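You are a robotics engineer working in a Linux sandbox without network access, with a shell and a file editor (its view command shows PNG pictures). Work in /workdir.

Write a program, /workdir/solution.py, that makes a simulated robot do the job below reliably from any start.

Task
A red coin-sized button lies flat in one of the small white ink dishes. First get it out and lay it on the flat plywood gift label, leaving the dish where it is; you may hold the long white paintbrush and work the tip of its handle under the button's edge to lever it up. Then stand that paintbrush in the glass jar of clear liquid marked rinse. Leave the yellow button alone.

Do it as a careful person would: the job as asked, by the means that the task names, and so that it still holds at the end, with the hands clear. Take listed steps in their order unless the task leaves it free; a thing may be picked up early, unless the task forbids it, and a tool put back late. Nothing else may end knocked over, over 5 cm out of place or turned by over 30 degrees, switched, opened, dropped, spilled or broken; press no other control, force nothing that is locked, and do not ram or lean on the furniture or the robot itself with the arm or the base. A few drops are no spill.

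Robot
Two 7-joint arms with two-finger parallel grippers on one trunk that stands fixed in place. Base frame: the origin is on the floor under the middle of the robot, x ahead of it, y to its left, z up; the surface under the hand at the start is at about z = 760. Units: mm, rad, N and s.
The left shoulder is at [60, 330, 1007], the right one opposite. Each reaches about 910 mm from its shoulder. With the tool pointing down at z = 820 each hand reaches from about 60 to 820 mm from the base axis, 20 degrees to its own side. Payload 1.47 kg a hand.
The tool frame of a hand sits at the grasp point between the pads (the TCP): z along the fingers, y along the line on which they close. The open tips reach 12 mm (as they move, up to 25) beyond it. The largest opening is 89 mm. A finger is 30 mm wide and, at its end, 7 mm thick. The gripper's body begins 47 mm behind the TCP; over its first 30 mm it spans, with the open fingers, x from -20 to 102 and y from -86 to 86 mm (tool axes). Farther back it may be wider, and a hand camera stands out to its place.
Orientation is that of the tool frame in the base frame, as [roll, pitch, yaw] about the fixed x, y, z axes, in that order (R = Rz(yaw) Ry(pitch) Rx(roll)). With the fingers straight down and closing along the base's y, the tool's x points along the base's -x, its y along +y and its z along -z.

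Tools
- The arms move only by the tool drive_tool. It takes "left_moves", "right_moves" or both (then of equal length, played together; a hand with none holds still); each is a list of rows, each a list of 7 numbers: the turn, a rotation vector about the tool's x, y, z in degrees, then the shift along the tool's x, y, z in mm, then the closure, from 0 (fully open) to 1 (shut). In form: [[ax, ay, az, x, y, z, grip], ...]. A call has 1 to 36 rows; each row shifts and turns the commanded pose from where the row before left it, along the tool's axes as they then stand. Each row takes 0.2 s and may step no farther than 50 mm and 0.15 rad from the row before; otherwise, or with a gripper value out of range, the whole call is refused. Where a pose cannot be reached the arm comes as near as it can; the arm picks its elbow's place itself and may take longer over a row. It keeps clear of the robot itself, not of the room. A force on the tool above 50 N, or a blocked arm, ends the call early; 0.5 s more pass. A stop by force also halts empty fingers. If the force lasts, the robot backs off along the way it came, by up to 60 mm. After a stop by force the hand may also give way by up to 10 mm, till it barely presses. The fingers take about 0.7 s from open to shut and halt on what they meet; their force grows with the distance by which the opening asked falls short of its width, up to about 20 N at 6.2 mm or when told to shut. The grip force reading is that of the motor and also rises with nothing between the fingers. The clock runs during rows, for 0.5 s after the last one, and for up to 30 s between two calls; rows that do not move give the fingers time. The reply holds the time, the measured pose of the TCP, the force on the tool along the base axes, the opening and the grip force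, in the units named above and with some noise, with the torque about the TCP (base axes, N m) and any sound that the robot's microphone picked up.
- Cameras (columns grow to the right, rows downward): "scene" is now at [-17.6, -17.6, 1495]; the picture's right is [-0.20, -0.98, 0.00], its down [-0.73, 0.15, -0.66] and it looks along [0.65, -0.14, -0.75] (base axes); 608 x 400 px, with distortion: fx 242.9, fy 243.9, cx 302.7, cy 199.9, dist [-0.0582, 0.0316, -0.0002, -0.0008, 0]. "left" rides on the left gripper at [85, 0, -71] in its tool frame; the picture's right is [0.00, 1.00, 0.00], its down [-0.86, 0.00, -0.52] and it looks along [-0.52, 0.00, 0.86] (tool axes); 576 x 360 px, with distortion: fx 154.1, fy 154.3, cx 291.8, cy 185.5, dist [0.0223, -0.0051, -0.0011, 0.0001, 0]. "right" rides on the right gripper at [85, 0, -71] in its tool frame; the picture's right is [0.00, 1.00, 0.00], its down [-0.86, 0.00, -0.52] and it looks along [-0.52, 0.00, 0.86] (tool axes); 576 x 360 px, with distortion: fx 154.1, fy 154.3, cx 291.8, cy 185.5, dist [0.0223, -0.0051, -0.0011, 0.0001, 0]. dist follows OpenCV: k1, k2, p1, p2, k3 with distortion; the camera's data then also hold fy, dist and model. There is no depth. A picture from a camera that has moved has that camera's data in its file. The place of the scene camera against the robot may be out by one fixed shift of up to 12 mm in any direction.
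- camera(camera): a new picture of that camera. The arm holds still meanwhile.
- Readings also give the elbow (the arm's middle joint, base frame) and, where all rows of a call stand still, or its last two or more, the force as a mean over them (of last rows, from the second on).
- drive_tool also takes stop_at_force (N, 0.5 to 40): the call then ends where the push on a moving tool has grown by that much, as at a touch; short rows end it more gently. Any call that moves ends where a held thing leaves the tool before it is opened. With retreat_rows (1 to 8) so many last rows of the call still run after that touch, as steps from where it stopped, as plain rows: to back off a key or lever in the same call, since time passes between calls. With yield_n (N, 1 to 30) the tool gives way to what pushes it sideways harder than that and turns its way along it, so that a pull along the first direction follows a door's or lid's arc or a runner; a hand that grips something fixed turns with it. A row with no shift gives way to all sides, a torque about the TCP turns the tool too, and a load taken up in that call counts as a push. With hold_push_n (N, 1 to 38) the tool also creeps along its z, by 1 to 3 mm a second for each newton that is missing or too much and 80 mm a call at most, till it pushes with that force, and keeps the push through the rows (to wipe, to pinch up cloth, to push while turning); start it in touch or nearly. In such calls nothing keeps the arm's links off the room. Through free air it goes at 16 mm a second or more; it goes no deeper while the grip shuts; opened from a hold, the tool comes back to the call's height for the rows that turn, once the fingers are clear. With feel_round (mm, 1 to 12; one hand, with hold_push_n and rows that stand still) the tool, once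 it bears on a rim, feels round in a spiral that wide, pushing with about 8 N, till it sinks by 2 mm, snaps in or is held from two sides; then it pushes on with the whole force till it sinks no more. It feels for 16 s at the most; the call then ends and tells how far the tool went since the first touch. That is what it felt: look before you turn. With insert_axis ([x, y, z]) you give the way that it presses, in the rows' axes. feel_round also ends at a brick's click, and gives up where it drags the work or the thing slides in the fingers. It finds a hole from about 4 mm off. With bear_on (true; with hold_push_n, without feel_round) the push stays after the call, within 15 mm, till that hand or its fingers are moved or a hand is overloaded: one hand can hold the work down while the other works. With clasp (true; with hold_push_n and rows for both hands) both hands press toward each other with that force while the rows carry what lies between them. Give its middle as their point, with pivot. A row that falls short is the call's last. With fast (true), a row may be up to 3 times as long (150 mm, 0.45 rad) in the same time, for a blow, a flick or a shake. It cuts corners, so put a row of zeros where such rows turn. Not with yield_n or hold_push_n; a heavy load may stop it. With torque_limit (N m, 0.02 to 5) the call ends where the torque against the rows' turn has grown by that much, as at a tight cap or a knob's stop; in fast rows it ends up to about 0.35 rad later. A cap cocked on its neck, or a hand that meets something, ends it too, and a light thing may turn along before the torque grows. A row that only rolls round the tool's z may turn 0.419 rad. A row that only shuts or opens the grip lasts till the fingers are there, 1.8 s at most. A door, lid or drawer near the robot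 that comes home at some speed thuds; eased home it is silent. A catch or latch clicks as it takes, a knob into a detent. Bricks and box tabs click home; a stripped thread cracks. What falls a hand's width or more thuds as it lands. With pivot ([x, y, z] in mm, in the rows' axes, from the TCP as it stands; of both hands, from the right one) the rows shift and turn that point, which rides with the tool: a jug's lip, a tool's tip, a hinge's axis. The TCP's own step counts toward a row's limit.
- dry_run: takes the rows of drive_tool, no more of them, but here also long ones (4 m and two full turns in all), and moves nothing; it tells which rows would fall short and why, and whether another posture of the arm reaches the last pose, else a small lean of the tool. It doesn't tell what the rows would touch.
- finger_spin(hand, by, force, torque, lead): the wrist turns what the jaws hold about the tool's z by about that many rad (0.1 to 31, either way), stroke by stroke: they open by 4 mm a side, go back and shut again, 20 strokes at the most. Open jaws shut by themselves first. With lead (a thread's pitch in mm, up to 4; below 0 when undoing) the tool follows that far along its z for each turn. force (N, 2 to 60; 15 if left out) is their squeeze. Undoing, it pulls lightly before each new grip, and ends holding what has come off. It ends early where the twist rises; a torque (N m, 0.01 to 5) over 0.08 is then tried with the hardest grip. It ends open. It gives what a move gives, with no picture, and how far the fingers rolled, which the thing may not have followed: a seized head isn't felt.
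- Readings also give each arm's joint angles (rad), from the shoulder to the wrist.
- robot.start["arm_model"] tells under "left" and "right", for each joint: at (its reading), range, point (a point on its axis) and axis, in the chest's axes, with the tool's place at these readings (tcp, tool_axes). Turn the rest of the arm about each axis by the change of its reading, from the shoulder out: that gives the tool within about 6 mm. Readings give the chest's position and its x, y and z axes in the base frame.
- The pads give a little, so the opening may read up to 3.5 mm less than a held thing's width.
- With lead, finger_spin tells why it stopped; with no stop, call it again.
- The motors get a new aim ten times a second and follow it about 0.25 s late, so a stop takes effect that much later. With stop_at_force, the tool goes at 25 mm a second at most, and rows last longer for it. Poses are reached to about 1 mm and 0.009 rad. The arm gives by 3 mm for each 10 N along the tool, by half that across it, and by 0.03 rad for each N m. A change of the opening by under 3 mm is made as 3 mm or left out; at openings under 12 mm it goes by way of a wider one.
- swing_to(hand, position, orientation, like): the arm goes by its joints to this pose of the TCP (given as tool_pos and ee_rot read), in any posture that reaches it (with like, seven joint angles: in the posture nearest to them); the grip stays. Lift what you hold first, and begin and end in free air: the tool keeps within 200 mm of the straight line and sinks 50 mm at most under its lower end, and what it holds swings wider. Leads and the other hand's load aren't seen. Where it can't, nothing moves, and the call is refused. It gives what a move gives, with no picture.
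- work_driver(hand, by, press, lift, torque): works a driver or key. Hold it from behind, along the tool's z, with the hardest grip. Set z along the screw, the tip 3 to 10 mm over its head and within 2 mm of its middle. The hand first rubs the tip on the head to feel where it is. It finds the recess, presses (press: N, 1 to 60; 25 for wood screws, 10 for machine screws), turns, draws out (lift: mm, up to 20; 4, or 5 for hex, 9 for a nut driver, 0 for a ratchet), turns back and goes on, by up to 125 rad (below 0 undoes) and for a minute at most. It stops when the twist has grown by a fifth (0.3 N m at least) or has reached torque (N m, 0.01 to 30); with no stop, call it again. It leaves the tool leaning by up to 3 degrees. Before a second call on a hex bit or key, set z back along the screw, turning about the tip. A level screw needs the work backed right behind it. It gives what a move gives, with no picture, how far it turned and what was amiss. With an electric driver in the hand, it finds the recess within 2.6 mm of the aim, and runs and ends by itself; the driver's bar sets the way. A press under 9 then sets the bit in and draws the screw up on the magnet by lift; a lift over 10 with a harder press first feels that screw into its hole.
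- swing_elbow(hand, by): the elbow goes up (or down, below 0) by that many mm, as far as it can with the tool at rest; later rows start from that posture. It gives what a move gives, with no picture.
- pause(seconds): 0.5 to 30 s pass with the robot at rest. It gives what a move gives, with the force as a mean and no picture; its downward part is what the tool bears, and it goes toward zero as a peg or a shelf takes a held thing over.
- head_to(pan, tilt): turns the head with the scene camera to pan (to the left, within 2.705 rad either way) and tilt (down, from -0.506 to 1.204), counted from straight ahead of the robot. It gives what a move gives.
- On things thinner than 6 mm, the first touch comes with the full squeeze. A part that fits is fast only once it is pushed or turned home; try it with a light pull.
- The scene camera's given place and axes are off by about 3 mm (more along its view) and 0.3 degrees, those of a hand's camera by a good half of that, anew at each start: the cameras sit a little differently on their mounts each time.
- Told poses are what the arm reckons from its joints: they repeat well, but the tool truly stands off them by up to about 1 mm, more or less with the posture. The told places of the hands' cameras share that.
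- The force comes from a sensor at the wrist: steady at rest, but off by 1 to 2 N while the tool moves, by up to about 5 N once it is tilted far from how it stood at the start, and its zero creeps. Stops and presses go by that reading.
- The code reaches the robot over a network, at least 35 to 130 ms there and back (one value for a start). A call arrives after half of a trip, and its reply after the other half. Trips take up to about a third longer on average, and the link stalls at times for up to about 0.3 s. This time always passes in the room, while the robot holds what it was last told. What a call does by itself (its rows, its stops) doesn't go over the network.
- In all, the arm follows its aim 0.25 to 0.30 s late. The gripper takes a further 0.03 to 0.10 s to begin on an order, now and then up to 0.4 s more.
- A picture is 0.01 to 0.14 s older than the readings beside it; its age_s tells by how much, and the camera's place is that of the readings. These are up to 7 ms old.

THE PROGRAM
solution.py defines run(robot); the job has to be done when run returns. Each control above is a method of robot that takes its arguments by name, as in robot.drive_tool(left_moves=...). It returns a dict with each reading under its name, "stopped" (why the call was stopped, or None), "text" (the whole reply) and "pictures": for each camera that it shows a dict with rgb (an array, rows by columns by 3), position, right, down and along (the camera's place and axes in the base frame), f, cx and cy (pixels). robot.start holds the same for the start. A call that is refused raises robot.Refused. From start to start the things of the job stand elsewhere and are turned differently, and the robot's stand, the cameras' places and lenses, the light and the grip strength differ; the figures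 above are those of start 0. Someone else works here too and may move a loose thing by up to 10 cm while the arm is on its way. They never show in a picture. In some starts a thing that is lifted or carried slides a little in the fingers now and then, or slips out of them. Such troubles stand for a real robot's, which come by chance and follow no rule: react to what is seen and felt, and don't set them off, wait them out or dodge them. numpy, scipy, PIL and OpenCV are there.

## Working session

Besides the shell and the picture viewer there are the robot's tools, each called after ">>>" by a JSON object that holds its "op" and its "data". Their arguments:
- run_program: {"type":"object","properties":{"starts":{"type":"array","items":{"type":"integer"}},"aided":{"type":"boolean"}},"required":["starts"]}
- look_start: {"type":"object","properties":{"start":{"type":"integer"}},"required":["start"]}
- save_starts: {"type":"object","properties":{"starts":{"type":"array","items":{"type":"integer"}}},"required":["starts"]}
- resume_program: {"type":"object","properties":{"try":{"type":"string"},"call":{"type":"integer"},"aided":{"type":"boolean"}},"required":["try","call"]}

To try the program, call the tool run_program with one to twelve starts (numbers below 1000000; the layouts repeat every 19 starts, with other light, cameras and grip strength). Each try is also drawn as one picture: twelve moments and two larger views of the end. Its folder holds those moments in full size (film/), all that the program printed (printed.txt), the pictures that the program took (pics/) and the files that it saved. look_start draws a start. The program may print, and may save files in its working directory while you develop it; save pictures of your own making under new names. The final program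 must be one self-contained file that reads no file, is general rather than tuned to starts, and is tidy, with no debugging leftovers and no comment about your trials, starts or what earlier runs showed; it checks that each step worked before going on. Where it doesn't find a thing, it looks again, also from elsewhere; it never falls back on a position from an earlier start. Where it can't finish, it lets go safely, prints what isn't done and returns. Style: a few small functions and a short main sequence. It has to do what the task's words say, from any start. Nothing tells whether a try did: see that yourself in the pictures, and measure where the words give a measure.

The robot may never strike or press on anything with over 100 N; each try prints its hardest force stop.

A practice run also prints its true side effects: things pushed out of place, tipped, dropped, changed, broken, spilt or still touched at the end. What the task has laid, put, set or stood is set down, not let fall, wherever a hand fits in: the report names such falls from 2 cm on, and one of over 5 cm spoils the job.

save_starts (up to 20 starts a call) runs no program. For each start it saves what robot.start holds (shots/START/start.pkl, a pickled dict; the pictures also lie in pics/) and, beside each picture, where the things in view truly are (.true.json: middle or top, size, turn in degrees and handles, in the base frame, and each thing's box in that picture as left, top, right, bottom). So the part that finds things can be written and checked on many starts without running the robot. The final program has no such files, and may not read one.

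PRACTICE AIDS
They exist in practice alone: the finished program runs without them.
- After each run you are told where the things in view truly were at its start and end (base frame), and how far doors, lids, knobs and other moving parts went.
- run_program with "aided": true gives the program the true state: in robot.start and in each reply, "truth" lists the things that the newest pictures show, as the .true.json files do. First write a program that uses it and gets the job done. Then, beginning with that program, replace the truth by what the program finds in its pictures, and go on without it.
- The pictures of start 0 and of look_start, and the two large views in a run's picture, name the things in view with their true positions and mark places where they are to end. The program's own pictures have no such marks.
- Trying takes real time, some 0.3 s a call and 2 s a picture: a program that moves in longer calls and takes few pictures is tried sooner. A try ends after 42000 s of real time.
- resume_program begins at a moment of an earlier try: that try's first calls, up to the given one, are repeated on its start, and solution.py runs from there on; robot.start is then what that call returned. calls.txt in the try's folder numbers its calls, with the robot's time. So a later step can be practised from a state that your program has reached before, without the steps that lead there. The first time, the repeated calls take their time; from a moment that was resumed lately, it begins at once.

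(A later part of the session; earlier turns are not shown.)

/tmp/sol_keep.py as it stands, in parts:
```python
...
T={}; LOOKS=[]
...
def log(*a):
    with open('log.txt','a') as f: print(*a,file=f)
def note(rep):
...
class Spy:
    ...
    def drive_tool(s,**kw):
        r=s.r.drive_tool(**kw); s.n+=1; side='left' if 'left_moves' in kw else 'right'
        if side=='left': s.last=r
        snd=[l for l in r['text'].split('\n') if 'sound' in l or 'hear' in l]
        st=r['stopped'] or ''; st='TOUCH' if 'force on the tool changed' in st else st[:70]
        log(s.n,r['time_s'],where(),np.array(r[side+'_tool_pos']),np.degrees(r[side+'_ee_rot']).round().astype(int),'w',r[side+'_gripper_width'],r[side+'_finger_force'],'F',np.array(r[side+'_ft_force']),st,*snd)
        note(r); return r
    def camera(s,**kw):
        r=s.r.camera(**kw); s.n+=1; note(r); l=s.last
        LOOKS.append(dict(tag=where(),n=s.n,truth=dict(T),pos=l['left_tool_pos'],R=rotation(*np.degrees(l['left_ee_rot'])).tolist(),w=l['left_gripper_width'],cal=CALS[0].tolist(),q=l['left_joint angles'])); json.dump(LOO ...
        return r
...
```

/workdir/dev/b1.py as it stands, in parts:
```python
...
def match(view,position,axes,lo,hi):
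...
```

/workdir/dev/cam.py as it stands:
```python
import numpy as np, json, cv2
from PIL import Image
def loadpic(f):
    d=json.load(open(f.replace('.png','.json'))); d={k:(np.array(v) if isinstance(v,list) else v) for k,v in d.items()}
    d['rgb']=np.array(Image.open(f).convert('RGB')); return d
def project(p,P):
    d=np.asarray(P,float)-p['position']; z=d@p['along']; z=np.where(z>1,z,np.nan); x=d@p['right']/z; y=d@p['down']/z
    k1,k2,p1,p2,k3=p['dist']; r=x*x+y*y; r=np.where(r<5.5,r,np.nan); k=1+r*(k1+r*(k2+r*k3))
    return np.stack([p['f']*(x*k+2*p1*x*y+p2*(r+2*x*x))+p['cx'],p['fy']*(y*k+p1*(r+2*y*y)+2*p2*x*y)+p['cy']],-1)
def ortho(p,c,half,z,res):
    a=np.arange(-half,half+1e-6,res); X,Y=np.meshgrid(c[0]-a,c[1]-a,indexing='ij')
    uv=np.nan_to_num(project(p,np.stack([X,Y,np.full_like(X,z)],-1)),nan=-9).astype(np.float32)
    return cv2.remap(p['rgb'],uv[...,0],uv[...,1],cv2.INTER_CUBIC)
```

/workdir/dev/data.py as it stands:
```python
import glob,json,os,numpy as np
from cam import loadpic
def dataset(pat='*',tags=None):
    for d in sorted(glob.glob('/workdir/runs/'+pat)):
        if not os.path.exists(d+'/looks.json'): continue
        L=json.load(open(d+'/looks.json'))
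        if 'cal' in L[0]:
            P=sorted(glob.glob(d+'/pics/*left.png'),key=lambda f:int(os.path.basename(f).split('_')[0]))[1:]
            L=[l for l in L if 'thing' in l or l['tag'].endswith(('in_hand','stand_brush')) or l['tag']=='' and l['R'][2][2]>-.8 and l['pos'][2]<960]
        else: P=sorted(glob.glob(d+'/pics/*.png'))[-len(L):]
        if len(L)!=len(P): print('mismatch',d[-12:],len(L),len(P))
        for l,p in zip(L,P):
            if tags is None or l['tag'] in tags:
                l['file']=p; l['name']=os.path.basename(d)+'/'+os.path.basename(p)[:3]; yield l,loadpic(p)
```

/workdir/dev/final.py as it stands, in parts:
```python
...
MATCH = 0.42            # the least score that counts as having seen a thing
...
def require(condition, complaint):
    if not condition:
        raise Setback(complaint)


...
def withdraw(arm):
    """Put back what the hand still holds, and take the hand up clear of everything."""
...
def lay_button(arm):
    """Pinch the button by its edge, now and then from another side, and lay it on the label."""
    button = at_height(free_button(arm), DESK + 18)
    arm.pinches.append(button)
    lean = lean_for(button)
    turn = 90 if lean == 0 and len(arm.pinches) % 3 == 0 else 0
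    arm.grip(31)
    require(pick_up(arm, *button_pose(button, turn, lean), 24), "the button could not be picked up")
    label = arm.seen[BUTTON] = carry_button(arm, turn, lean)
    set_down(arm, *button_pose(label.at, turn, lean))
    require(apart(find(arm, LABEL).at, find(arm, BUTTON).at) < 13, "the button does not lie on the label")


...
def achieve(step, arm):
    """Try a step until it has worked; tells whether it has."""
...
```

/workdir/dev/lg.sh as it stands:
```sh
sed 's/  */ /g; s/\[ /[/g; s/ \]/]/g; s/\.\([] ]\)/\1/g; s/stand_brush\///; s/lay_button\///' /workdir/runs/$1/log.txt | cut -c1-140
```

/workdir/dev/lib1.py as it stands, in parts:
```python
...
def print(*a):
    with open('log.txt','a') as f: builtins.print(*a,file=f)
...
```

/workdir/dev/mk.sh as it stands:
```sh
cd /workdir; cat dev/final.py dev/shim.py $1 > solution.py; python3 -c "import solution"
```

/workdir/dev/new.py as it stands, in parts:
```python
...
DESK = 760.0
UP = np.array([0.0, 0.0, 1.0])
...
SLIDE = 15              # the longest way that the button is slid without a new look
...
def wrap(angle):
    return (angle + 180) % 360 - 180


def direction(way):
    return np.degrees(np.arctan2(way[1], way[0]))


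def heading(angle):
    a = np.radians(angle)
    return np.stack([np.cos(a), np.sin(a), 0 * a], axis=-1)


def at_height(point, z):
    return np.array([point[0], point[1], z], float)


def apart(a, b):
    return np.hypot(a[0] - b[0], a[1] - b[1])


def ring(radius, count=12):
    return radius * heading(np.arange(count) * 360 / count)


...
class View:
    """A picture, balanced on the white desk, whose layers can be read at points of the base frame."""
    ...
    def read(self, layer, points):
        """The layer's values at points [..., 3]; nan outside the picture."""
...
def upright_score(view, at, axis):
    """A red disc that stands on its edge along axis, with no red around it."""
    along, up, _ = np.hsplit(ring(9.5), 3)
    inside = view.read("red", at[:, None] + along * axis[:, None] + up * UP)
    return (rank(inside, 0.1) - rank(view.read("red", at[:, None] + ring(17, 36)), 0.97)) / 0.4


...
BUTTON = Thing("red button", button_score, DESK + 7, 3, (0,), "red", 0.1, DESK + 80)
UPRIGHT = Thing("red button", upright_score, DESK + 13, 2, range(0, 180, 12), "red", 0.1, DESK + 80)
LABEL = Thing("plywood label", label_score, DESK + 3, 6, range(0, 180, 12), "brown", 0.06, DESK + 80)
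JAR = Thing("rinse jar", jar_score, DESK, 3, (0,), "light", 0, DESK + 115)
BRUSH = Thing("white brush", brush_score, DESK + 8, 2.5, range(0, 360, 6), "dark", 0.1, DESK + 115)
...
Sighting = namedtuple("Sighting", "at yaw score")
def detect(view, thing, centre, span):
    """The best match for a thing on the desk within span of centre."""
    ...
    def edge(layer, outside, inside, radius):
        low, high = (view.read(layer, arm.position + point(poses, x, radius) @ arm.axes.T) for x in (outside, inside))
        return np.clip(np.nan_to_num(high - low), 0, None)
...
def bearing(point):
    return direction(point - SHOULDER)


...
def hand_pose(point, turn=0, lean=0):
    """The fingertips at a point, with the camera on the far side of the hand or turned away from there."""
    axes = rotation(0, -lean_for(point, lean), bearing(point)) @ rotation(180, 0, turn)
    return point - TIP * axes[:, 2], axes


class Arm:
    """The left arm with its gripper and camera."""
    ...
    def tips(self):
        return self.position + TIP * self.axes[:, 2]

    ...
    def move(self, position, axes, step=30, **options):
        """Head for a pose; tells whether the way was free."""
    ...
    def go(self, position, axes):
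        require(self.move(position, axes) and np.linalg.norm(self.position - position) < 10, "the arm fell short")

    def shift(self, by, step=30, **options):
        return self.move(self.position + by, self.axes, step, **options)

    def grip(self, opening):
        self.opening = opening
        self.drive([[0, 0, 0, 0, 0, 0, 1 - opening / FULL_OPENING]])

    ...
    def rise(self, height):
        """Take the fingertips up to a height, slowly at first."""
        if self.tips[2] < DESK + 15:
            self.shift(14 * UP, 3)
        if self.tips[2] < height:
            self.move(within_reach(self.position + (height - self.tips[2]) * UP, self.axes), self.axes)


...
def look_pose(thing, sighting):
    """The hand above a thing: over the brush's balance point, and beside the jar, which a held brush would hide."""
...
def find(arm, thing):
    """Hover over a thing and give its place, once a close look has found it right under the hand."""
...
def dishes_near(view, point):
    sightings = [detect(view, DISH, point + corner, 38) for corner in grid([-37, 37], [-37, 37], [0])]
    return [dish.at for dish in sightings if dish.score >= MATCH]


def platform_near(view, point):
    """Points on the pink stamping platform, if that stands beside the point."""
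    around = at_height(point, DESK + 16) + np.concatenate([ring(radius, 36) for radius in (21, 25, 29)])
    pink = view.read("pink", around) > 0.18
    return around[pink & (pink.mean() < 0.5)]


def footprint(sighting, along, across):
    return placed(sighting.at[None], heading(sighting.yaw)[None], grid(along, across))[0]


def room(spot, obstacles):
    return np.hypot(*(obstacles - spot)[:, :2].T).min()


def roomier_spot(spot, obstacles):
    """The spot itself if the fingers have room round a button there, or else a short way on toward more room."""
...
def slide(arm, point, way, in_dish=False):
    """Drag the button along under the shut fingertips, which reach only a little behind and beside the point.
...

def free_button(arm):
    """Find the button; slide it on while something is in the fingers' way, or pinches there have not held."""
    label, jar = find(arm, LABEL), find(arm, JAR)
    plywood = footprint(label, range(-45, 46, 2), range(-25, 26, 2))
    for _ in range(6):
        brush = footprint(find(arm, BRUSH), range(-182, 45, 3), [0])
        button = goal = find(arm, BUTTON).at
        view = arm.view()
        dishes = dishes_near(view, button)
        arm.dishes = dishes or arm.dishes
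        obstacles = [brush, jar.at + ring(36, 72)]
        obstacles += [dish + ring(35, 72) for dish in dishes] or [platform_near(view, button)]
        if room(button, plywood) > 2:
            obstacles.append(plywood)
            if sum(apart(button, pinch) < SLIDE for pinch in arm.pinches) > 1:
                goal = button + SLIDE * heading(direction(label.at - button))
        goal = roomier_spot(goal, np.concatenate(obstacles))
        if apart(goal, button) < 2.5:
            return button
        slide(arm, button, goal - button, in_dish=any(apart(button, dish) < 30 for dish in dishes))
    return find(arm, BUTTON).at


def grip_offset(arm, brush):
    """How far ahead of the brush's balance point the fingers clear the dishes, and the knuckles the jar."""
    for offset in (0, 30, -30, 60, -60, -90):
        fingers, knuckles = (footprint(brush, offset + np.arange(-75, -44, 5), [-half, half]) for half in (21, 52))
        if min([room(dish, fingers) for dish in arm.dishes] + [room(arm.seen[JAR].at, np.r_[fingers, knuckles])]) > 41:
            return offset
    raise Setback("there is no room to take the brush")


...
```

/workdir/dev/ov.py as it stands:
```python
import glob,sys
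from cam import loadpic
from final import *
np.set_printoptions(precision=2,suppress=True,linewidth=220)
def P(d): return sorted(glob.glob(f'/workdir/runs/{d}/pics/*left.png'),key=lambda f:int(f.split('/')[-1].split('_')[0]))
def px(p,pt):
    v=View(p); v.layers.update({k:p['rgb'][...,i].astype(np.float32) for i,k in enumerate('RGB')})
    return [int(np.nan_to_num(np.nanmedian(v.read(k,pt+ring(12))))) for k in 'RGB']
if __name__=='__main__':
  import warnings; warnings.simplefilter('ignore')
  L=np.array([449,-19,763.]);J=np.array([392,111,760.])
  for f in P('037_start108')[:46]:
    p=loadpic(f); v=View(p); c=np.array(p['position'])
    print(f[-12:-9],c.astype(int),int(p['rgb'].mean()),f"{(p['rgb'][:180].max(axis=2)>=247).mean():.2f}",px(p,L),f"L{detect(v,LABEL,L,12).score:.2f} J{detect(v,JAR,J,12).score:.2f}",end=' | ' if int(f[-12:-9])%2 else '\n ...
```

```bash
cd /workdir/dev && python3 - <<'E'
s=open('new.py').read()
s=s.replace('ring(17, 36)), 0.97)) / 0.4\n','ring(17, 36)), 0.97)) / 0.48\n')
a=s.index('def free_button(arm):'); b=s.index('def grip_offset')
s=s[:a]+'''def topple(arm, brush):
    """Tip the button over, toward the side with more room, where it stands on its edge."""
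    button = arm.seen[BUTTON] = find(arm, UPRIGHT)
    obstacles = obstacles_near(arm, button.at, brush)
    way = max(heading(button.yaw + np.array([-90, 90])), key=lambda way: room(button.at + 18 * way, obstacles))
    point = at_height(button.at - 16 * way, DESK + 19)
    position, axes = hand_pose(point, wrap(2 * (button.yaw - bearing(point))) / 2)
    arm.grip(0)
    arm.go(position + 60 * UP, axes)
    if arm.move(position, axes, 5, stop_at_force=3) or arm.tips[2] < DESK + 24:
        arm.shift(18 * way, 3, stop_at_force=3)
    arm.rise(BUTTON.hover)


def flat_button(arm, brush):
    """Where the button lies; one that has come to stand on its edge is first tipped over."""
    with suppress(Setback):
        return find(arm, BUTTON).at
    topple(arm, brush)
    return find(arm, BUTTON).at


def free_button(arm):
    """Find the button; slide it on while something is in the fingers' way, or pinches there have not held."""
    label = find(arm, LABEL)
    plywood = footprint(label, range(-45, 46, 2), range(-25, 26, 2))
    find(arm, JAR)
    for _ in range(6):
        brush = find(arm, BRUSH)
        button = goal = flat_button(arm, brush)
        obstacles = obstacles_near(arm, button, brush)
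        if room(button, plywood) > 2:
            obstacles = np.r_[obstacles, plywood]
            if sum(apart(button, pinch) < SLIDE for pinch in arm.pinches) > 1:
                goal = button + SLIDE * heading(direction(label.at - button))
        goal = roomier_spot(goal, obstacles)
        if apart(goal, button) < 2.5:
            return button
        slide(arm, button, goal - button, in_dish=any(apart(button, dish) < 30 for dish in arm.dishes))
    return find(arm, BUTTON).at


'''+s[b:]
s=s.replace('''def room(spot, obstacles):''','''def obstacles_near(arm, button, brush):
    """Points on the things that may be in the fingers' way at the button, over which the hand hovers."""
    view = arm.view()
    dishes = dishes_near(view, button)
    arm.dishes = dishes or arm.dishes
    edges = [dish + ring(35, 72) for dish in dishes] or [platform_near(view, button)]
    return np.concatenate(edges + [footprint(brush, range(-182, 45, 3), [0]), arm.seen[JAR].at + ring(36, 72)])


def room(spot, obstacles):''')
open('final.py','w').write(s)
E
cat > stand.py <<'E'

# ======== stand the button at other places and yaws
def run(robot):
    robot.drive_tool(left_moves=[[0, 0, 0, 0, 0, -20, 0]] * 3); start = robot.camera(camera='left')
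    robot = Spy(robot); robot.start = robot.last = start; arm = Arm(robot)
    arm.seen[UPRIGHT] = Sighting(np.array([477, 219, 773.]), 0, 1)
    for x, y, turn, z in PLACES:
        b = find(arm, UPRIGHT); point = at_height(b.at, b.at[2] - 4); t0 = wrap(2 * (b.yaw - bearing(point))) / 2
        arm.grip(16); position, axes = hand_pose(point, t0); arm.go(position + 50 * UP, axes); arm.move(position, axes, 5)
        arm.grip(0); arm.rise(DESK + 60)
        point = np.array([x, y, DESK + 9. + z]); position, axes = hand_pose(point, turn)
        arm.go(position + 50 * UP, axes); arm.move(position + 5 * UP, axes, 5); arm.shift(-12 * UP, .6, stop_at_force=1.5)
        arm.grip(14); arm.rise(BUTTON.hover)
        arm.go(*look_pose(BUTTON, Sighting(point, 0, 1))); v = arm.view()
        f, u = detect(v, BUTTON, point, 60), detect(v, UPRIGHT, point, 60); arm.seen[UPRIGHT] = u
        print(f"@{robot.n + 2} {x},{y} t{turn} T{T['btn']} flat {f.score:.2f} up {u.score:.2f} {u.at[:2].round()} {u.yaw:.0f}")
PLACES = [(430, 160, 90, 0), (400, 130, 60, 0), (300, 140, 90, 0), (300, 160, 30, 0), (540, 170, -75, 0), (600, 150, 90, 0), (500, 160, -45, 0)]
E
sh mk.sh dev/stand.py
```

```text
(no output)
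```

>>> {"op": "resume_program", "data": {"try": "040_start138", "call": 34, "aided": true}}

```text
start 138: the program crashed; ended at 63 s after 2 calls; force stops 0; side effects: red button doesn't lie flat; picture: runs/041_start138/film.png
truly, at the start (base frame, mm): red two-hole button middle [699.0, 134.0, 768.0], turned -90.0 degrees; plywood gift label middle [360.0, 258.0, 761.0], turned -134.0 degrees; white filbert brush middle [661.0, 77.0, 767.0], turned 47.0 degrees; rinse jar middle [473.0, 55.0, 792.0], turned -51.0 degrees; yellow two-hole button middle [350.0, 0.0, 762.0], turned -90.0 degrees; unglazed tile coaster middle [540.0, -335.0, 764.0], turned -90.0 degrees; rose ink cap middle [766.0, -157.0, 843.0], turned -90.0 degrees; spray pump middle [760.0, -223.0, 858.0], slid to -0.0 (shut 0.0, open 6.0); stained paper towel middle [708.0, -2.0, 762.0], its own corners [[562.0, 86.0, 762.0], [570.0, -103.0, 762.0], [855.0, -91.0, 762.0], [847.0, 98.0, 762.0]], 100% lying open; craft mat middle [711.0, -5.0, 761.0], turned -90.0 degrees; platform lid middle [561.0, 329.0, 774.0], turned to -0.2 degrees (shut 0.0, open 172.0); white card middle [712.0, 1.0, 763.0], its own corners [[659.0, 71.0, 762.0], [658.0, -69.0, 763.0], [766.0, -69.0, 763.0], [767.0, 70.0, 763.0]], 100% lying open; rose ink bottle middle [766.0, -157.0, 811.0], turned -90.0 degrees; stamping platform middle [562.0, 331.0, 769.0], turned -90.0 degrees; alcohol spray bottle middle [760.0, -223.0, 803.0], turned -90.0 degrees; peach ink cap middle [808.0, -161.0, 843.0], turned -90.0 degrees
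truly, at the end (base frame, mm): red two-hole button middle [477.0, 219.0, 772.0], turned -27.0 degrees; plywood gift label middle [360.0, 258.0, 761.0], turned -134.0 degrees; white filbert brush middle [661.0, 77.0, 767.0], turned 47.0 degrees; rinse jar middle [473.0, 55.0, 792.0], turned -51.0 degrees; platform lid middle [561.0, 329.0, 774.0], turned to -0.2 degrees (shut 0.0, open 172.0); stamping platform middle [562.0, 331.0, 769.0], turned -90.0 degrees; yellow two-hole button middle [350.0, 0.0, 762.0], turned -90.0 degrees; black ink cube lid middle [700.0, 310.0, 776.0], turned -90.0 degrees; black ink cube middle [700.0, 310.0, 768.0], turned -90.0 degrees; dish of thinned peach ink middle [699.0, 134.0, 769.0], turned -90.0 degrees; three-colour ink swatch middle [732.0, 215.0, 761.0], its own corners [[700.0, 246.0, 760.0], [700.0, 183.0, 762.0], [763.0, 183.0, 762.0], [763.0, 246.0, 760.0]], 100% lying open
truly, parts that move: spray pump slides from 0 (shut) to 6 (open) mm: -0 at the start, -0 to -0 on the way, -0 at the end; platform lid turns from 0 (shut) to 172 (open) degrees: -0.2 at the start, -0.2 to -0.2 on the way, -0.2 at the end
Traceback (most recent call last):
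  File "solution.py", line 734, in run
    robot = Spy(robot); robot.start = robot.last = start; arm = Arm(robot)
                                                                ~~~^^^^^^^
  File "solution.py", line 279, in __init__
    self.camera_error = camera_error(View(robot.start["pictures"]["left"]), self.position, self.axes)
                                                                            ^^^^^^^^^^^^^
  File "solution.py", line 283, in position
    return np.array(self.reply["left_tool_pos"])
                    ~~~~~~~~~~^^^^^^^^^^^^^^^^^
KeyError: 'left_tool_pos'
```

```bash
cd /workdir/dev && sed -i "s/robot.drive_tool(left_moves=\[\[0, 0, 0, 0, 0, -20, 0\]\] \* 3); start = robot.camera(camera='left')/start = {**robot.drive_tool(left_moves=[[0, 0, 0, 0, 0, -20, 0]] * 5), **robot.camera(camera='left')}/" stand.py && sh mk.sh dev/stand.py
```

```text
(no output)
```

>>> {"op": "resume_program", "data": {"try": "040_start138", "call": 34, "aided": true}}

```text
start 138: the program ran to its end; ended at 279 s after 124 calls; force stops 0; side effects: none; picture: runs/042_start138/film.png
truly, at the start (base frame, mm): red two-hole button middle [699.0, 134.0, 768.0], turned -90.0 degrees; plywood gift label middle [360.0, 258.0, 761.0], turned -134.0 degrees; white filbert brush middle [661.0, 77.0, 767.0], turned 47.0 degrees; rinse jar middle [473.0, 55.0, 792.0], turned -51.0 degrees; yellow two-hole button middle [350.0, 0.0, 762.0], turned -90.0 degrees; unglazed tile coaster middle [540.0, -335.0, 764.0], turned -90.0 degrees; rose ink cap middle [766.0, -157.0, 843.0], turned -90.0 degrees; spray pump middle [760.0, -223.0, 858.0], slid to -0.0 (shut 0.0, open 6.0); stained paper towel middle [708.0, -2.0, 762.0], its own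 corners [[562.0, 86.0, 762.0], [570.0, -103.0, 762.0], [855.0, -91.0, 762.0], [847.0, 98.0, 762.0]], 100% lying open; craft mat middle [711.0, -5.0, 761.0], turned -90.0 degrees; platform lid middle [561.0, 329.0, 774.0], turned to -0.2 degrees (shut 0.0, open 172.0); white card middle [712.0, 1.0, 763.0], its own corners [[659.0, 71.0, 762.0], [658.0, -69.0, 763.0], [766.0, -69.0, 763.0], [767.0, 70.0, 763.0]], 100% lying open; rose ink bottle middle [766.0, -157.0, 811.0], turned -90.0 degrees; stamping platform middle [562.0, 331.0, 769.0], turned -90.0 degrees; alcohol spray bottle middle [760.0, -223.0, 803.0], turned -90.0 degrees; peach ink cap middle [808.0, -161.0, 843.0], turned -90.0 degrees
truly, at the end (base frame, mm): red two-hole button middle [390.0, 161.0, 762.0], turned 70.0 degrees; plywood gift label middle [360.0, 258.0, 761.0], turned -134.0 degrees; white filbert brush middle [667.0, 75.0, 767.0], turned 46.0 degrees; rinse jar middle [473.0, 55.0, 792.0], turned -51.0 degrees; platform lid middle [561.0, 329.0, 774.0], turned to -0.2 degrees (shut 0.0, open 172.0); stamping platform middle [562.0, 331.0, 769.0], turned -90.0 degrees; dish of thinned peach ink middle [699.0, 134.0, 769.0], turned -90.0 degrees; yellow two-hole button middle [350.0, 0.0, 762.0], turned -90.0 degrees; black ink cube lid middle [700.0, 310.0, 776.0], turned -90.0 degrees; black ink cube middle [700.0, 310.0, 768.0], turned -90.0 degrees; stained paper towel middle [711.0, -6.0, 762.0], its own corners [[568.0, 87.0, 762.0], [570.0, -102.0, 762.0], [855.0, -98.0, 762.0], [853.0, 91.0, 762.0]], 100% lying open; craft mat middle [711.0, -5.0, 761.0], turned -90.0 degrees; white card middle [715.0, -3.0, 763.0], its own corners [[663.0, 69.0, 762.0], [658.0, -70.0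, 763.0], [766.0, -74.0, 763.0], [771.0, 65.0, 763.0]], 100% lying open; dish of thinned rose ink middle [793.0, 131.0, 769.0], turned -90.0 degrees; ink pad middle [724.0, 430.0, 767.0], turned -90.0 degrees; rose ink cap middle [766.0, -157.0, 843.0], turned -90.0 degrees
truly, parts that move: spray pump slides from 0 (shut) to 6 (open) mm: -0 at the start, -0 to -0 on the way, -0 at the end; platform lid turns from 0 (shut) to 172 (open) degrees: -0.2 at the start, -0.2 to -0.2 on the way, -0.2 at the end
@18 430,160 t90 T([431, 164, 772], 65, 90) flat 0.43 up 0.83 [433. 165.] 61
@34 400,130 t60 T([447, 161, 762], 69, 180) flat 1.22 up 1.02 [450. 158.] 12
@50 300,140 t90 T([447, 161, 762], 69, 180) flat 0.00 up 0.00 [300. 140.] 0
@70 300,160 t30 T([390, 161, 762], 70, 180) flat 0.00 up 0.00 [300. 160.] 0
@88 540,170 t-75 T([390, 161, 762], 70, 180) flat 0.00 up 0.00 [540. 170.] 0
@106 600,150 t90 T([390, 161, 762], 70, 180) flat 0.00 up 0.00 [600. 150.] 0
@124 500,160 t-45 T([390, 161, 762], 70, 180) flat 0.00 up 0.00 [500. 160.] 0
```

```bash
cd /workdir && cp dev/final.py solution.py && python3 - <<'E'
import glob,re,numpy as np
R=[]
for f in sorted(glob.glob('runs/0[1-3]*/log.txt')):
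    t=''
    for s in open(f):
        m=re.search(r'btn\((\[.*?\].*?)\)',s)
        if m and s.strip().startswith('T'): t=m[1]
        m=re.match(r'\s*SEE btn 130 ([\d.-]+) \[(.*?)\].*err \[(.*?)\]',s)
        if m and np.hypot(*map(float,m[3].split()))<12: R.append((float(m[1]),f[5:-8],t))
print(len(R),np.percentile([r[0] for r in R],[1,3,10,50]))
for r in sorted(R)[:22]: print(r)
E
sh dev/lg.sh 042_start138 | sed -n 22,48p
```

```text
781 [0.08  0.114 0.44  1.08 ]
(0.05, '030_start105', '[715, 19, 772], -72, 56')
(0.05, '030_start105', '[715, 19, 773], -71, 58')
(0.07, '030_start105', '[715, 19, 772], -72, 56')
(0.07, '030_start105', '[715, 19, 773], -71, 59')
(0.08, '030_start105', '[715, 19, 772], -72, 56')
(0.08, '030_start105', '[715, 19, 772], -72, 56')
(0.08, '030_start105', '[715, 19, 772], -72, 56')
(0.08, '030_start105', '[715, 19, 772], -72, 56')
(0.08, '030_start105', '[715, 19, 772], -72, 56')
(0.09, '030_start105', '[715, 19, 772], -72, 56')
(0.09, '030_start105', '[715, 19, 772], -72, 56')
(0.09, '030_start105', '[715, 19, 772], -72, 56')
(0.09, '030_start105', '[715, 19, 772], -72, 56')
(0.09, '030_start105', '[715, 19, 772], -72, 56')
(0.09, '030_start105', '[715, 19, 772], -72, 56')
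(0.09, '030_start105', '[715, 19, 772], -72, 56')
(0.1, '026_start105', '[717, 19, 778], -96, 9')
(0.1, '030_start105', '[715, 19, 772], -72, 56')
(0.1, '030_start105', '[715, 19, 773], -71, 59')
(0.11, '030_start105', '[715, 19, 772], -72, 56')
(0.11, '030_start105', '[715, 19, 772], -72, 56')
(0.11, '030_start105', '[715, 19, 772], -72, 56')
13 86.0 rise [429.5 159.9 809.2] [180 0 65] w 14.1 0.0 F [-0.1 0.2 0] 
14 87.1 rise [429.9 159.8 866.3] [180 0 65] w 14.1 0.0 F [-0.2 -0.1 0.1] 
15 90.1 [429.3 159.3 864.3] [-180 0 -25] w 14.1 0.0 F [0.1 -0.5 0.2] 
 SEE btn 60 0.43 [429.5 166.8] 0 err [-1.5 2.8]
 SEE btn 60 0.83 [432.5 165.4] 61 err [1.5 1.4]
17 91.0 find [433.2 165.8 864.7] [180 0 -24] w 14.1 0.0 F [0.3 0 -0.3] 
 SEE btn 130 0.82 [432.9 165.9] 71 err [1.9 1.9]
19 92.0 grip [432.9 165.4 865.1] [180 0 -24] w 16.8 0.1 F [0.3 0.1 0.1] 
20 94.9 [433.6 165.3 844.2] [180 0 -109] w 16.8 0.0 F [0 -0.1 0.1] 
21 97.7 [432.1 166.5 793.3] [-180 0 -109] w 16.8 0.1 F [-0.4 0.4 0.1] 
22 98.8 grip [431.9 166.3 793.2] [-180 0 -109] w 4.0 25.4 F [-0.6 0.4 -0.2] 
 T btn([431, 164, 772], 71, 90)
23 100.4 rise [432 166 807] [-180 0 -109] w 4.0 25.7 F [-0.2 0.1 0] 
 T btn([431, 163, 786], 71, 90)
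24 101.5 rise [432.1 166.5 845.7] [-180 0 -109] w 0.0 22.7 F [-0.2 0.2 0.1] stopped in row 2 (left hand): the held thing left the tool; the 
 T btn([447, 161, 762], 69, 180)
25 105.7 [399.9 129.6 843.8] [180 0 30] w 0.0 22.6 F [0.1 0.2 0] 
26 108.2 [399.7 130.2 798.4] [-180 0 30] w 0.0 22.6 F [-0.1 0.1 0] 
27 113.0 [400 130 786.9] [-180 0 30] w 0.0 22.5 F [0.1 0 0.3] 
28 114.0 grip [400.2 129.9 785.8] [-180 0 30] w 14.1 0.1 F [0.1 0.1 0.3] 
29 115.6 rise [399.8 130.2 800.5] [-180 0 30] w 14.1 0.1 F [0 0.1 0] 
30 116.9 rise [400 130.2 865.5] [-180 0 30] w 14.1 0.0 F [0 0 0] 
31 119.1 [399.6 129.6 863.8] [-180 0 -31] w 14.1 0.1 F [-0.2 -0.1 0.3] 
 SEE btn 60 1.22 [448.6 161] 0 err [1.6 0]
 SEE btn 60 1.02 [449.7 158.1] 12 err [2.7 -2.9]
33 120.3 find [449.8 159 864.8] [180 0 -24] w 14.1 0.0 F [0 0 0.3] 
 SEE btn 130 0.99 [452.8 161.1] 60 err [5.8 0.1]
```

```bash
cd /workdir && python3 - <<'E'
import glob,re,numpy as np
R=[]
for f in sorted(glob.glob('runs/0[1-3]*/log.txt')):
    t=''
    for s in open(f):
        m=re.search(r'btn\((\[.*?\].*?)\)',s)
        if m and s.strip().startswith('T'): t=m[1]
        m=re.match(r'\s*SEE btn 130 ([\d.-]+) \[(.*?)\].*err \[(.*?)\]',s)
        if m and np.hypot(*map(float,m[3].split()))<12: R.append((float(m[1]),f[5:-8],t))
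seen=set()
for r in sorted(R):
    if .2<r[0]<.85 and r[1:] not in seen: seen.add(r[1:]); print(*r,end=' | ')
E
cd dev; python3 - <<'E'
from ov import *
import glob
for f in P('030_start105')[-12:]:
    p=loadpic(f); v=View(p); c=np.array(p['position']); B=np.array([715,19,772.])
    u=detect(v,UPRIGHT,B,20); print(f[-13:-9],c.round(),round(detect(v,BUTTON,B,20).score,2),round(u.score,2),u.at[:2].round(),round(u.yaw),end=' | ')
E
```

```text
0.21 026_start105 [717, 19, 778], -96, 9 | 0.28 012_start39 [626, 122, 762], -157, 0 | 0.35 013_start39 [558, 111, 762], 39, 180 | 0.45 012_start51 [419, 206, 762], -69, 0 | 0.48 026_start104 [540, 85, 762], -37, 0 | 0.5 013_start38 [711, 51, 764], -95, 1 | 0.51 026_start104 [687, 99, 773], -116, 3 | 0.52 026_start104 [622, 104, 764], -109, 0 | 0.52 026_start13 [590, 32, 764], 11, 180 | 0.53 029_start105 [717, 19, 778], -96, 9 | 0.56 013_start51 [553, 257, 778], -76, 0 | 0.57 030_start105 [717, 19, 778], -96, 9 | 0.59 026_start15 [718, -16, 764], -44, 179 | 0.62 026_start15 [540, -117, 762], -128, 0 | 0.64 026_start15 [647, -28, 764], 11, 180 | 0.65 011_start18 [514, 170, 778], -114, 0 | 0.66 013_start49 [727, 134, 768], -78, 0 | 0.66 029_start105 [716, 20, 778], -96, 9 | 0.68 013_start38 [742, 66, 768], -79, 0 | 0.68 014_start19 [714, 49, 764], -114, 2 | 0.68 026_start15 [746, 20, 768], 6, 180 | 0.68 029_start105 [715, 19, 777], -96, 9 | 0.68 029_start105 [715, 20, 778], -96, 9 | 0.71 026_start15 [744, 24, 768], 3, 180 | 0.71 029_start105 [714, 20, 777], -97, 9 | 0.73 026_start15 [655, -9, 764], -165, 2 | 0.74 026_start105 [694, 39, 764], -127, 0 | 0.75 019_start105 [672, 55, 764], 177, 180 | 0.76 026_start104 [404, 67, 762], -124, 0 | 0.77 026_start15 [675, -14, 764], 28, 179 | 0.77 029_start105 [715, 19, 777], -97, 9 | 0.78 010_start3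 [437, 31, 762], -173, 0 | 0.8 026_start15 [752, 35, 768], -7, 0 | 0.81 027_start4 [390, 34, 762], -119, 0 | 0.81 029_start105 [717, 19, 778], -97, 0 | 0.83 014_start26 [492, 129, 762], 145, 180 | /854 [ 397.  -36. 1141.] 0.68 0.67 [721.  20.] 144 | /856 [794. -13. 942.] 0.07 0.65 [717.  20.] 109 | /858 [ 558. -157. 1140.] 0.86 0.8 [719.  21.] 96 | /860 [790. -11. 940.] 0.14 0.7 [718.  22.] 109 | /862 [ 483.  214. 1141.] 0.32 0.61 [721.  19.] 144 | /864 [ 466.  292. 1111.] 0 0 [715.  19.] 0 | /867 [767. -77. 985.] 0.38 0.57 [719.  19.] 85 | /882 [ 460. -134.  972.] 0 0 [715.  19.] 0 | /883 [ 460. -134.  972.] 0 0 [715.  19.] 0 | /885 [ 460. -134.  972.] 0 0 [715.  19.] 0 | /887 [ 283. -139.  938.] 0.1 -0.21 [713.  13.] 0 | /893 [ 219. -166.  900.] -0.01 -0.25 [713.  13.] 60 | 
```

```bash
cd /workdir/dev && cat > up3.py <<'E'
import sys
from data import *
from final import *
R=[]
for pat in sys.argv[1:]:
  for l,p in dataset(pat):
    if 'cal' not in l or 'btn' not in l['truth'] or l.get('thing') not in ('btn','dish') or l['span']>130: continue
    g=np.array(l['truth']['btn'][0],float); tips=np.array(l['pos'])+25*np.array(l['R'])[:,2]
    if apart(tips,g)>16 or tips[2]<830: continue
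    v=View(p,np.array(l['R'])@l['cal']); f=detect(v,BUTTON,g,15).score
    if f<MATCH: continue
    u=detect(v,UPRIGHT,g,15).score
    R.append((round(float(f/max(u,.01)),2),round(float(f),2),l['name'],l['truth']['btn']))
print(len(R),np.percentile([r[0] for r in R],[1,3,10,50]))
seen=set()
for r in sorted(R)[:60]:
    k=str(r[3])
    if k not in seen and len(seen)<12: seen.add(k); print(*r)
E
python3 up3.py '01*' '02*' '03*' | grep -v mism
```

```text
1133 [1.04 1.06 1.09 1.22]
0.82 0.53 036_start0/107 [[309, 11, 765], -128, 0]
0.98 0.73 029_start105/587 [[714, 20, 777], -97, 9]
1.0 0.71 026_start15/122 [[744, 24, 768], 3, 180]
1.0 0.72 029_start105/559 [[715, 20, 778], -96, 9]
1.01 0.88 014_start26/057 [[699, 131, 768], -93, 0]
1.02 0.56 013_start51/076 [[553, 257, 778], -76, 0]
1.03 0.88 026_start15/075 [[747, 34, 768], -89, 0]
1.03 0.93 015_start15/022 [[749, 34, 768], -90, 0]
1.03 0.93 026_start15/427 [[749, 32, 768], -7, 0]
1.04 0.7 026_start15/114 [[746, 20, 768], 6, 180]
1.04 0.82 026_start15/413 [[752, 35, 768], -7, 0]
1.04 0.87 026_start13/317 [[703, 71, 768], -34, 180]
```

```bash
cd /workdir/dev && python3 - <<'E'
s=open('final.py').read()
s=s.replace('''def flat_button(arm, brush):
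    """Where the button lies; one that has come to stand on its edge is first tipped over."""
    with suppress(Setback):
        return find(arm, BUTTON).at
''','''def lies_flat(arm, button):
    return button.score > 0.75 * detect(arm.view(), UPRIGHT, button.at, 15).score


def flat_button(arm, brush):
    """Where the button lies; one that has come to stand on its edge is first tipped over."""
    with suppress(Setback):
        button = arm.seen[UPRIGHT] = find(arm, BUTTON)
        if lies_flat(arm, button):
            return button.at
''')
s=s.replace('''    require(apart(find(arm, LABEL).at, find(arm, BUTTON).at) < 13, "the button does not lie on the label")
''','''    label, button = find(arm, LABEL), find(arm, BUTTON)
    require(apart(label.at, button.at) < 13 and lies_flat(arm, button), "the button does not lie flat on the label")
''')
open('final.py','w').write(s)
E
cat > cont.py <<'E'

# ======== go on from a resumed moment
def run(robot):
    start = {**robot.drive_tool(left_moves=[[0, 0, 0, 0, 0, -20, 0]] * 5), **robot.camera(camera='left')}
    robot = Spy(robot); robot.start = robot.last = start; arm = Arm(robot)
    print(achieve(lay_button, arm)); withdraw(arm); note(robot.camera(camera='scene')); log('END', T)
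E
sh mk.sh dev/cont.py; sh lg.sh 030_start105 | grep -n -B6 'btn(\[715, 19, 77[23]\], -7' | head -12
```

```text
41-36 723.1 pick_up/grip [712.8 22.1 802.4] [-180 -1 -25] w 26.8 0.0 F [-0.8 0.4 0.1] 
42-37 724.5 pick_up/grip [712.8 22.1 802.5] [-180 -1 -25] w 23.5 0.0 F [-0.9 0.5 0.1] 
43- T btn([717, 20, 778], -96, 14)
44-38 726.0 pick_up/touch [712.7 21.9 801.7] [-180 -1 -25] w 23.5 0.1 F [-0.8 0.7 0.7] TOUCH
45- T btn([717, 20, 778], -97, 16)
46-39 727.7 pick_up/grip [712.8 21.5 801.7] [-180 -1 -25] w 22.0 0.1 F [-1.2 0.6 0.2] 
47: T btn([715, 19, 773], -71, 60) brush([712, -22, 767], 47, 89) dish([753, 38, 769], -88, 0)
48-40 728.5 pick_up/grip [712.8 21.6 801.8] [-180 -1 -25] w 18.8 0.2 F [-0.9 0.8 0.5] 
49: T btn([715, 19, 773], -70, 61)
50-41 729.9 pick_up/grip [712.8 21.5 801.8] [-180 -1 -25] w 22.8 0.0 F [-0.8 0.6 0] 
51: T btn([715, 19, 773], -71, 60)
--
```

>>> {"op": "resume_program", "data": {"try": "040_start138", "call": 34, "aided": true}}

```text
start 138: the program ran to its end; ended at 287 s after 157 calls; force stops 0; side effects: none; picture: runs/043_start138/film.png
truly, at the start (base frame, mm): red two-hole button middle [699.0, 134.0, 768.0], turned -90.0 degrees; plywood gift label middle [360.0, 258.0, 761.0], turned -134.0 degrees; white filbert brush middle [661.0, 77.0, 767.0], turned 47.0 degrees; rinse jar middle [473.0, 55.0, 792.0], turned -51.0 degrees; yellow two-hole button middle [350.0, 0.0, 762.0], turned -90.0 degrees; unglazed tile coaster middle [540.0, -335.0, 764.0], turned -90.0 degrees; rose ink cap middle [766.0, -157.0, 843.0], turned -90.0 degrees; spray pump middle [760.0, -223.0, 858.0], slid to -0.0 (shut 0.0, open 6.0); stained paper towel middle [708.0, -2.0, 762.0], its own corners [[562.0,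 86.0, 762.0], [570.0, -103.0, 762.0], [855.0, -91.0, 762.0], [847.0, 98.0, 762.0]], 100% lying open; craft mat middle [711.0, -5.0, 761.0], turned -90.0 degrees; platform lid middle [561.0, 329.0, 774.0], turned to -0.2 degrees (shut 0.0, open 172.0); white card middle [712.0, 1.0, 763.0], its own corners [[659.0, 71.0, 762.0], [658.0, -69.0, 763.0], [766.0, -69.0, 763.0], [767.0, 70.0, 763.0]], 100% lying open; rose ink bottle middle [766.0, -157.0, 811.0], turned -90.0 degrees; stamping platform middle [562.0, 331.0, 769.0], turned -90.0 degrees; alcohol spray bottle middle [760.0, -223.0, 803.0], turned -90.0 degrees; peach ink cap middle [808.0, -161.0, 843.0], turned -90.0 degrees
truly, at the end (base frame, mm): red two-hole button middle [358.0, 259.0, 765.0], turned -74.0 degrees; plywood gift label middle [360.0, 258.0, 761.0], turned -134.0 degrees; white filbert brush middle [661.0, 77.0, 767.0], turned 47.0 degrees; rinse jar middle [473.0, 55.0, 792.0], turned -51.0 degrees; platform lid middle [561.0, 329.0, 774.0], turned to -0.2 degrees (shut 0.0, open 172.0); stamping platform middle [562.0, 331.0, 769.0], turned -90.0 degrees; yellow two-hole button middle [350.0, 0.0, 762.0], turned -90.0 degrees; black ink cube lid middle [700.0, 310.0, 776.0], turned -90.0 degrees; black ink cube middle [700.0, 310.0, 768.0], turned -90.0 degrees
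truly, parts that move: spray pump slides from 0 (shut) to 6 (open) mm: -0 at the start, -0 to -0 on the way, -0 at the end; platform lid turns from 0 (shut) to 172 (open) degrees: -0.2 at the start, -0.2 to -0.2 on the way, -0.2 at the end
Setback: the button could not be picked up.
Setback: the button could not be picked up.
Setback: the button could not be picked up.
True
```

>>> {"op": "resume_program", "data": {"try": "042_start138", "call": 18, "aided": true}}

```text
start 138: the program ran to its end; ended at 102 s after 50 calls; force stops 0; side effects: none; picture: runs/044_start138/film.png
truly, at the start (base frame, mm): red two-hole button middle [699.0, 134.0, 768.0], turned -90.0 degrees; plywood gift label middle [360.0, 258.0, 761.0], turned -134.0 degrees; white filbert brush middle [661.0, 77.0, 767.0], turned 47.0 degrees; rinse jar middle [473.0, 55.0, 792.0], turned -51.0 degrees; yellow two-hole button middle [350.0, 0.0, 762.0], turned -90.0 degrees; unglazed tile coaster middle [540.0, -335.0, 764.0], turned -90.0 degrees; rose ink cap middle [766.0, -157.0, 843.0], turned -90.0 degrees; spray pump middle [760.0, -223.0, 858.0], slid to -0.0 (shut 0.0, open 6.0); stained paper towel middle [708.0, -2.0, 762.0], its own corners [[562.0, 86.0, 762.0], [570.0, -103.0, 762.0], [855.0, -91.0, 762.0], [847.0, 98.0, 762.0]], 100% lying open; craft mat middle [711.0, -5.0, 761.0], turned -90.0 degrees; platform lid middle [561.0, 329.0, 774.0], turned to -0.2 degrees (shut 0.0, open 172.0); white card middle [712.0, 1.0, 763.0], its own corners [[659.0, 71.0, 762.0], [658.0, -69.0, 763.0], [766.0, -69.0, 763.0], [767.0, 70.0, 763.0]], 100% lying open; rose ink bottle middle [766.0, -157.0, 811.0], turned -90.0 degrees; stamping platform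 middle [562.0, 331.0, 769.0], turned -90.0 degrees; alcohol spray bottle middle [760.0, -223.0, 803.0], turned -90.0 degrees; peach ink cap middle [808.0, -161.0, 843.0], turned -90.0 degrees
truly, at the end (base frame, mm): red two-hole button middle [361.0, 258.0, 765.0], turned -88.0 degrees; plywood gift label middle [360.0, 258.0, 761.0], turned -134.0 degrees; white filbert brush middle [661.0, 77.0, 767.0], turned 47.0 degrees; rinse jar middle [473.0, 55.0, 792.0], turned -51.0 degrees; platform lid middle [561.0, 329.0, 774.0], turned to -0.2 degrees (shut 0.0, open 172.0); stamping platform middle [562.0, 331.0, 769.0], turned -90.0 degrees; yellow two-hole button middle [350.0, 0.0, 762.0], turned -90.0 degrees; black ink cube lid middle [700.0, 310.0, 776.0], turned -90.0 degrees; black ink cube middle [700.0, 310.0, 768.0], turned -90.0 degrees
truly, parts that move: spray pump slides from 0 (shut) to 6 (open) mm: -0 at the start, -0 to -0 on the way, -0 at the end; platform lid turns from 0 (shut) to 172 (open) degrees: -0.2 at the start, -0.2 to -0.2 on the way, -0.2 at the end
True
```

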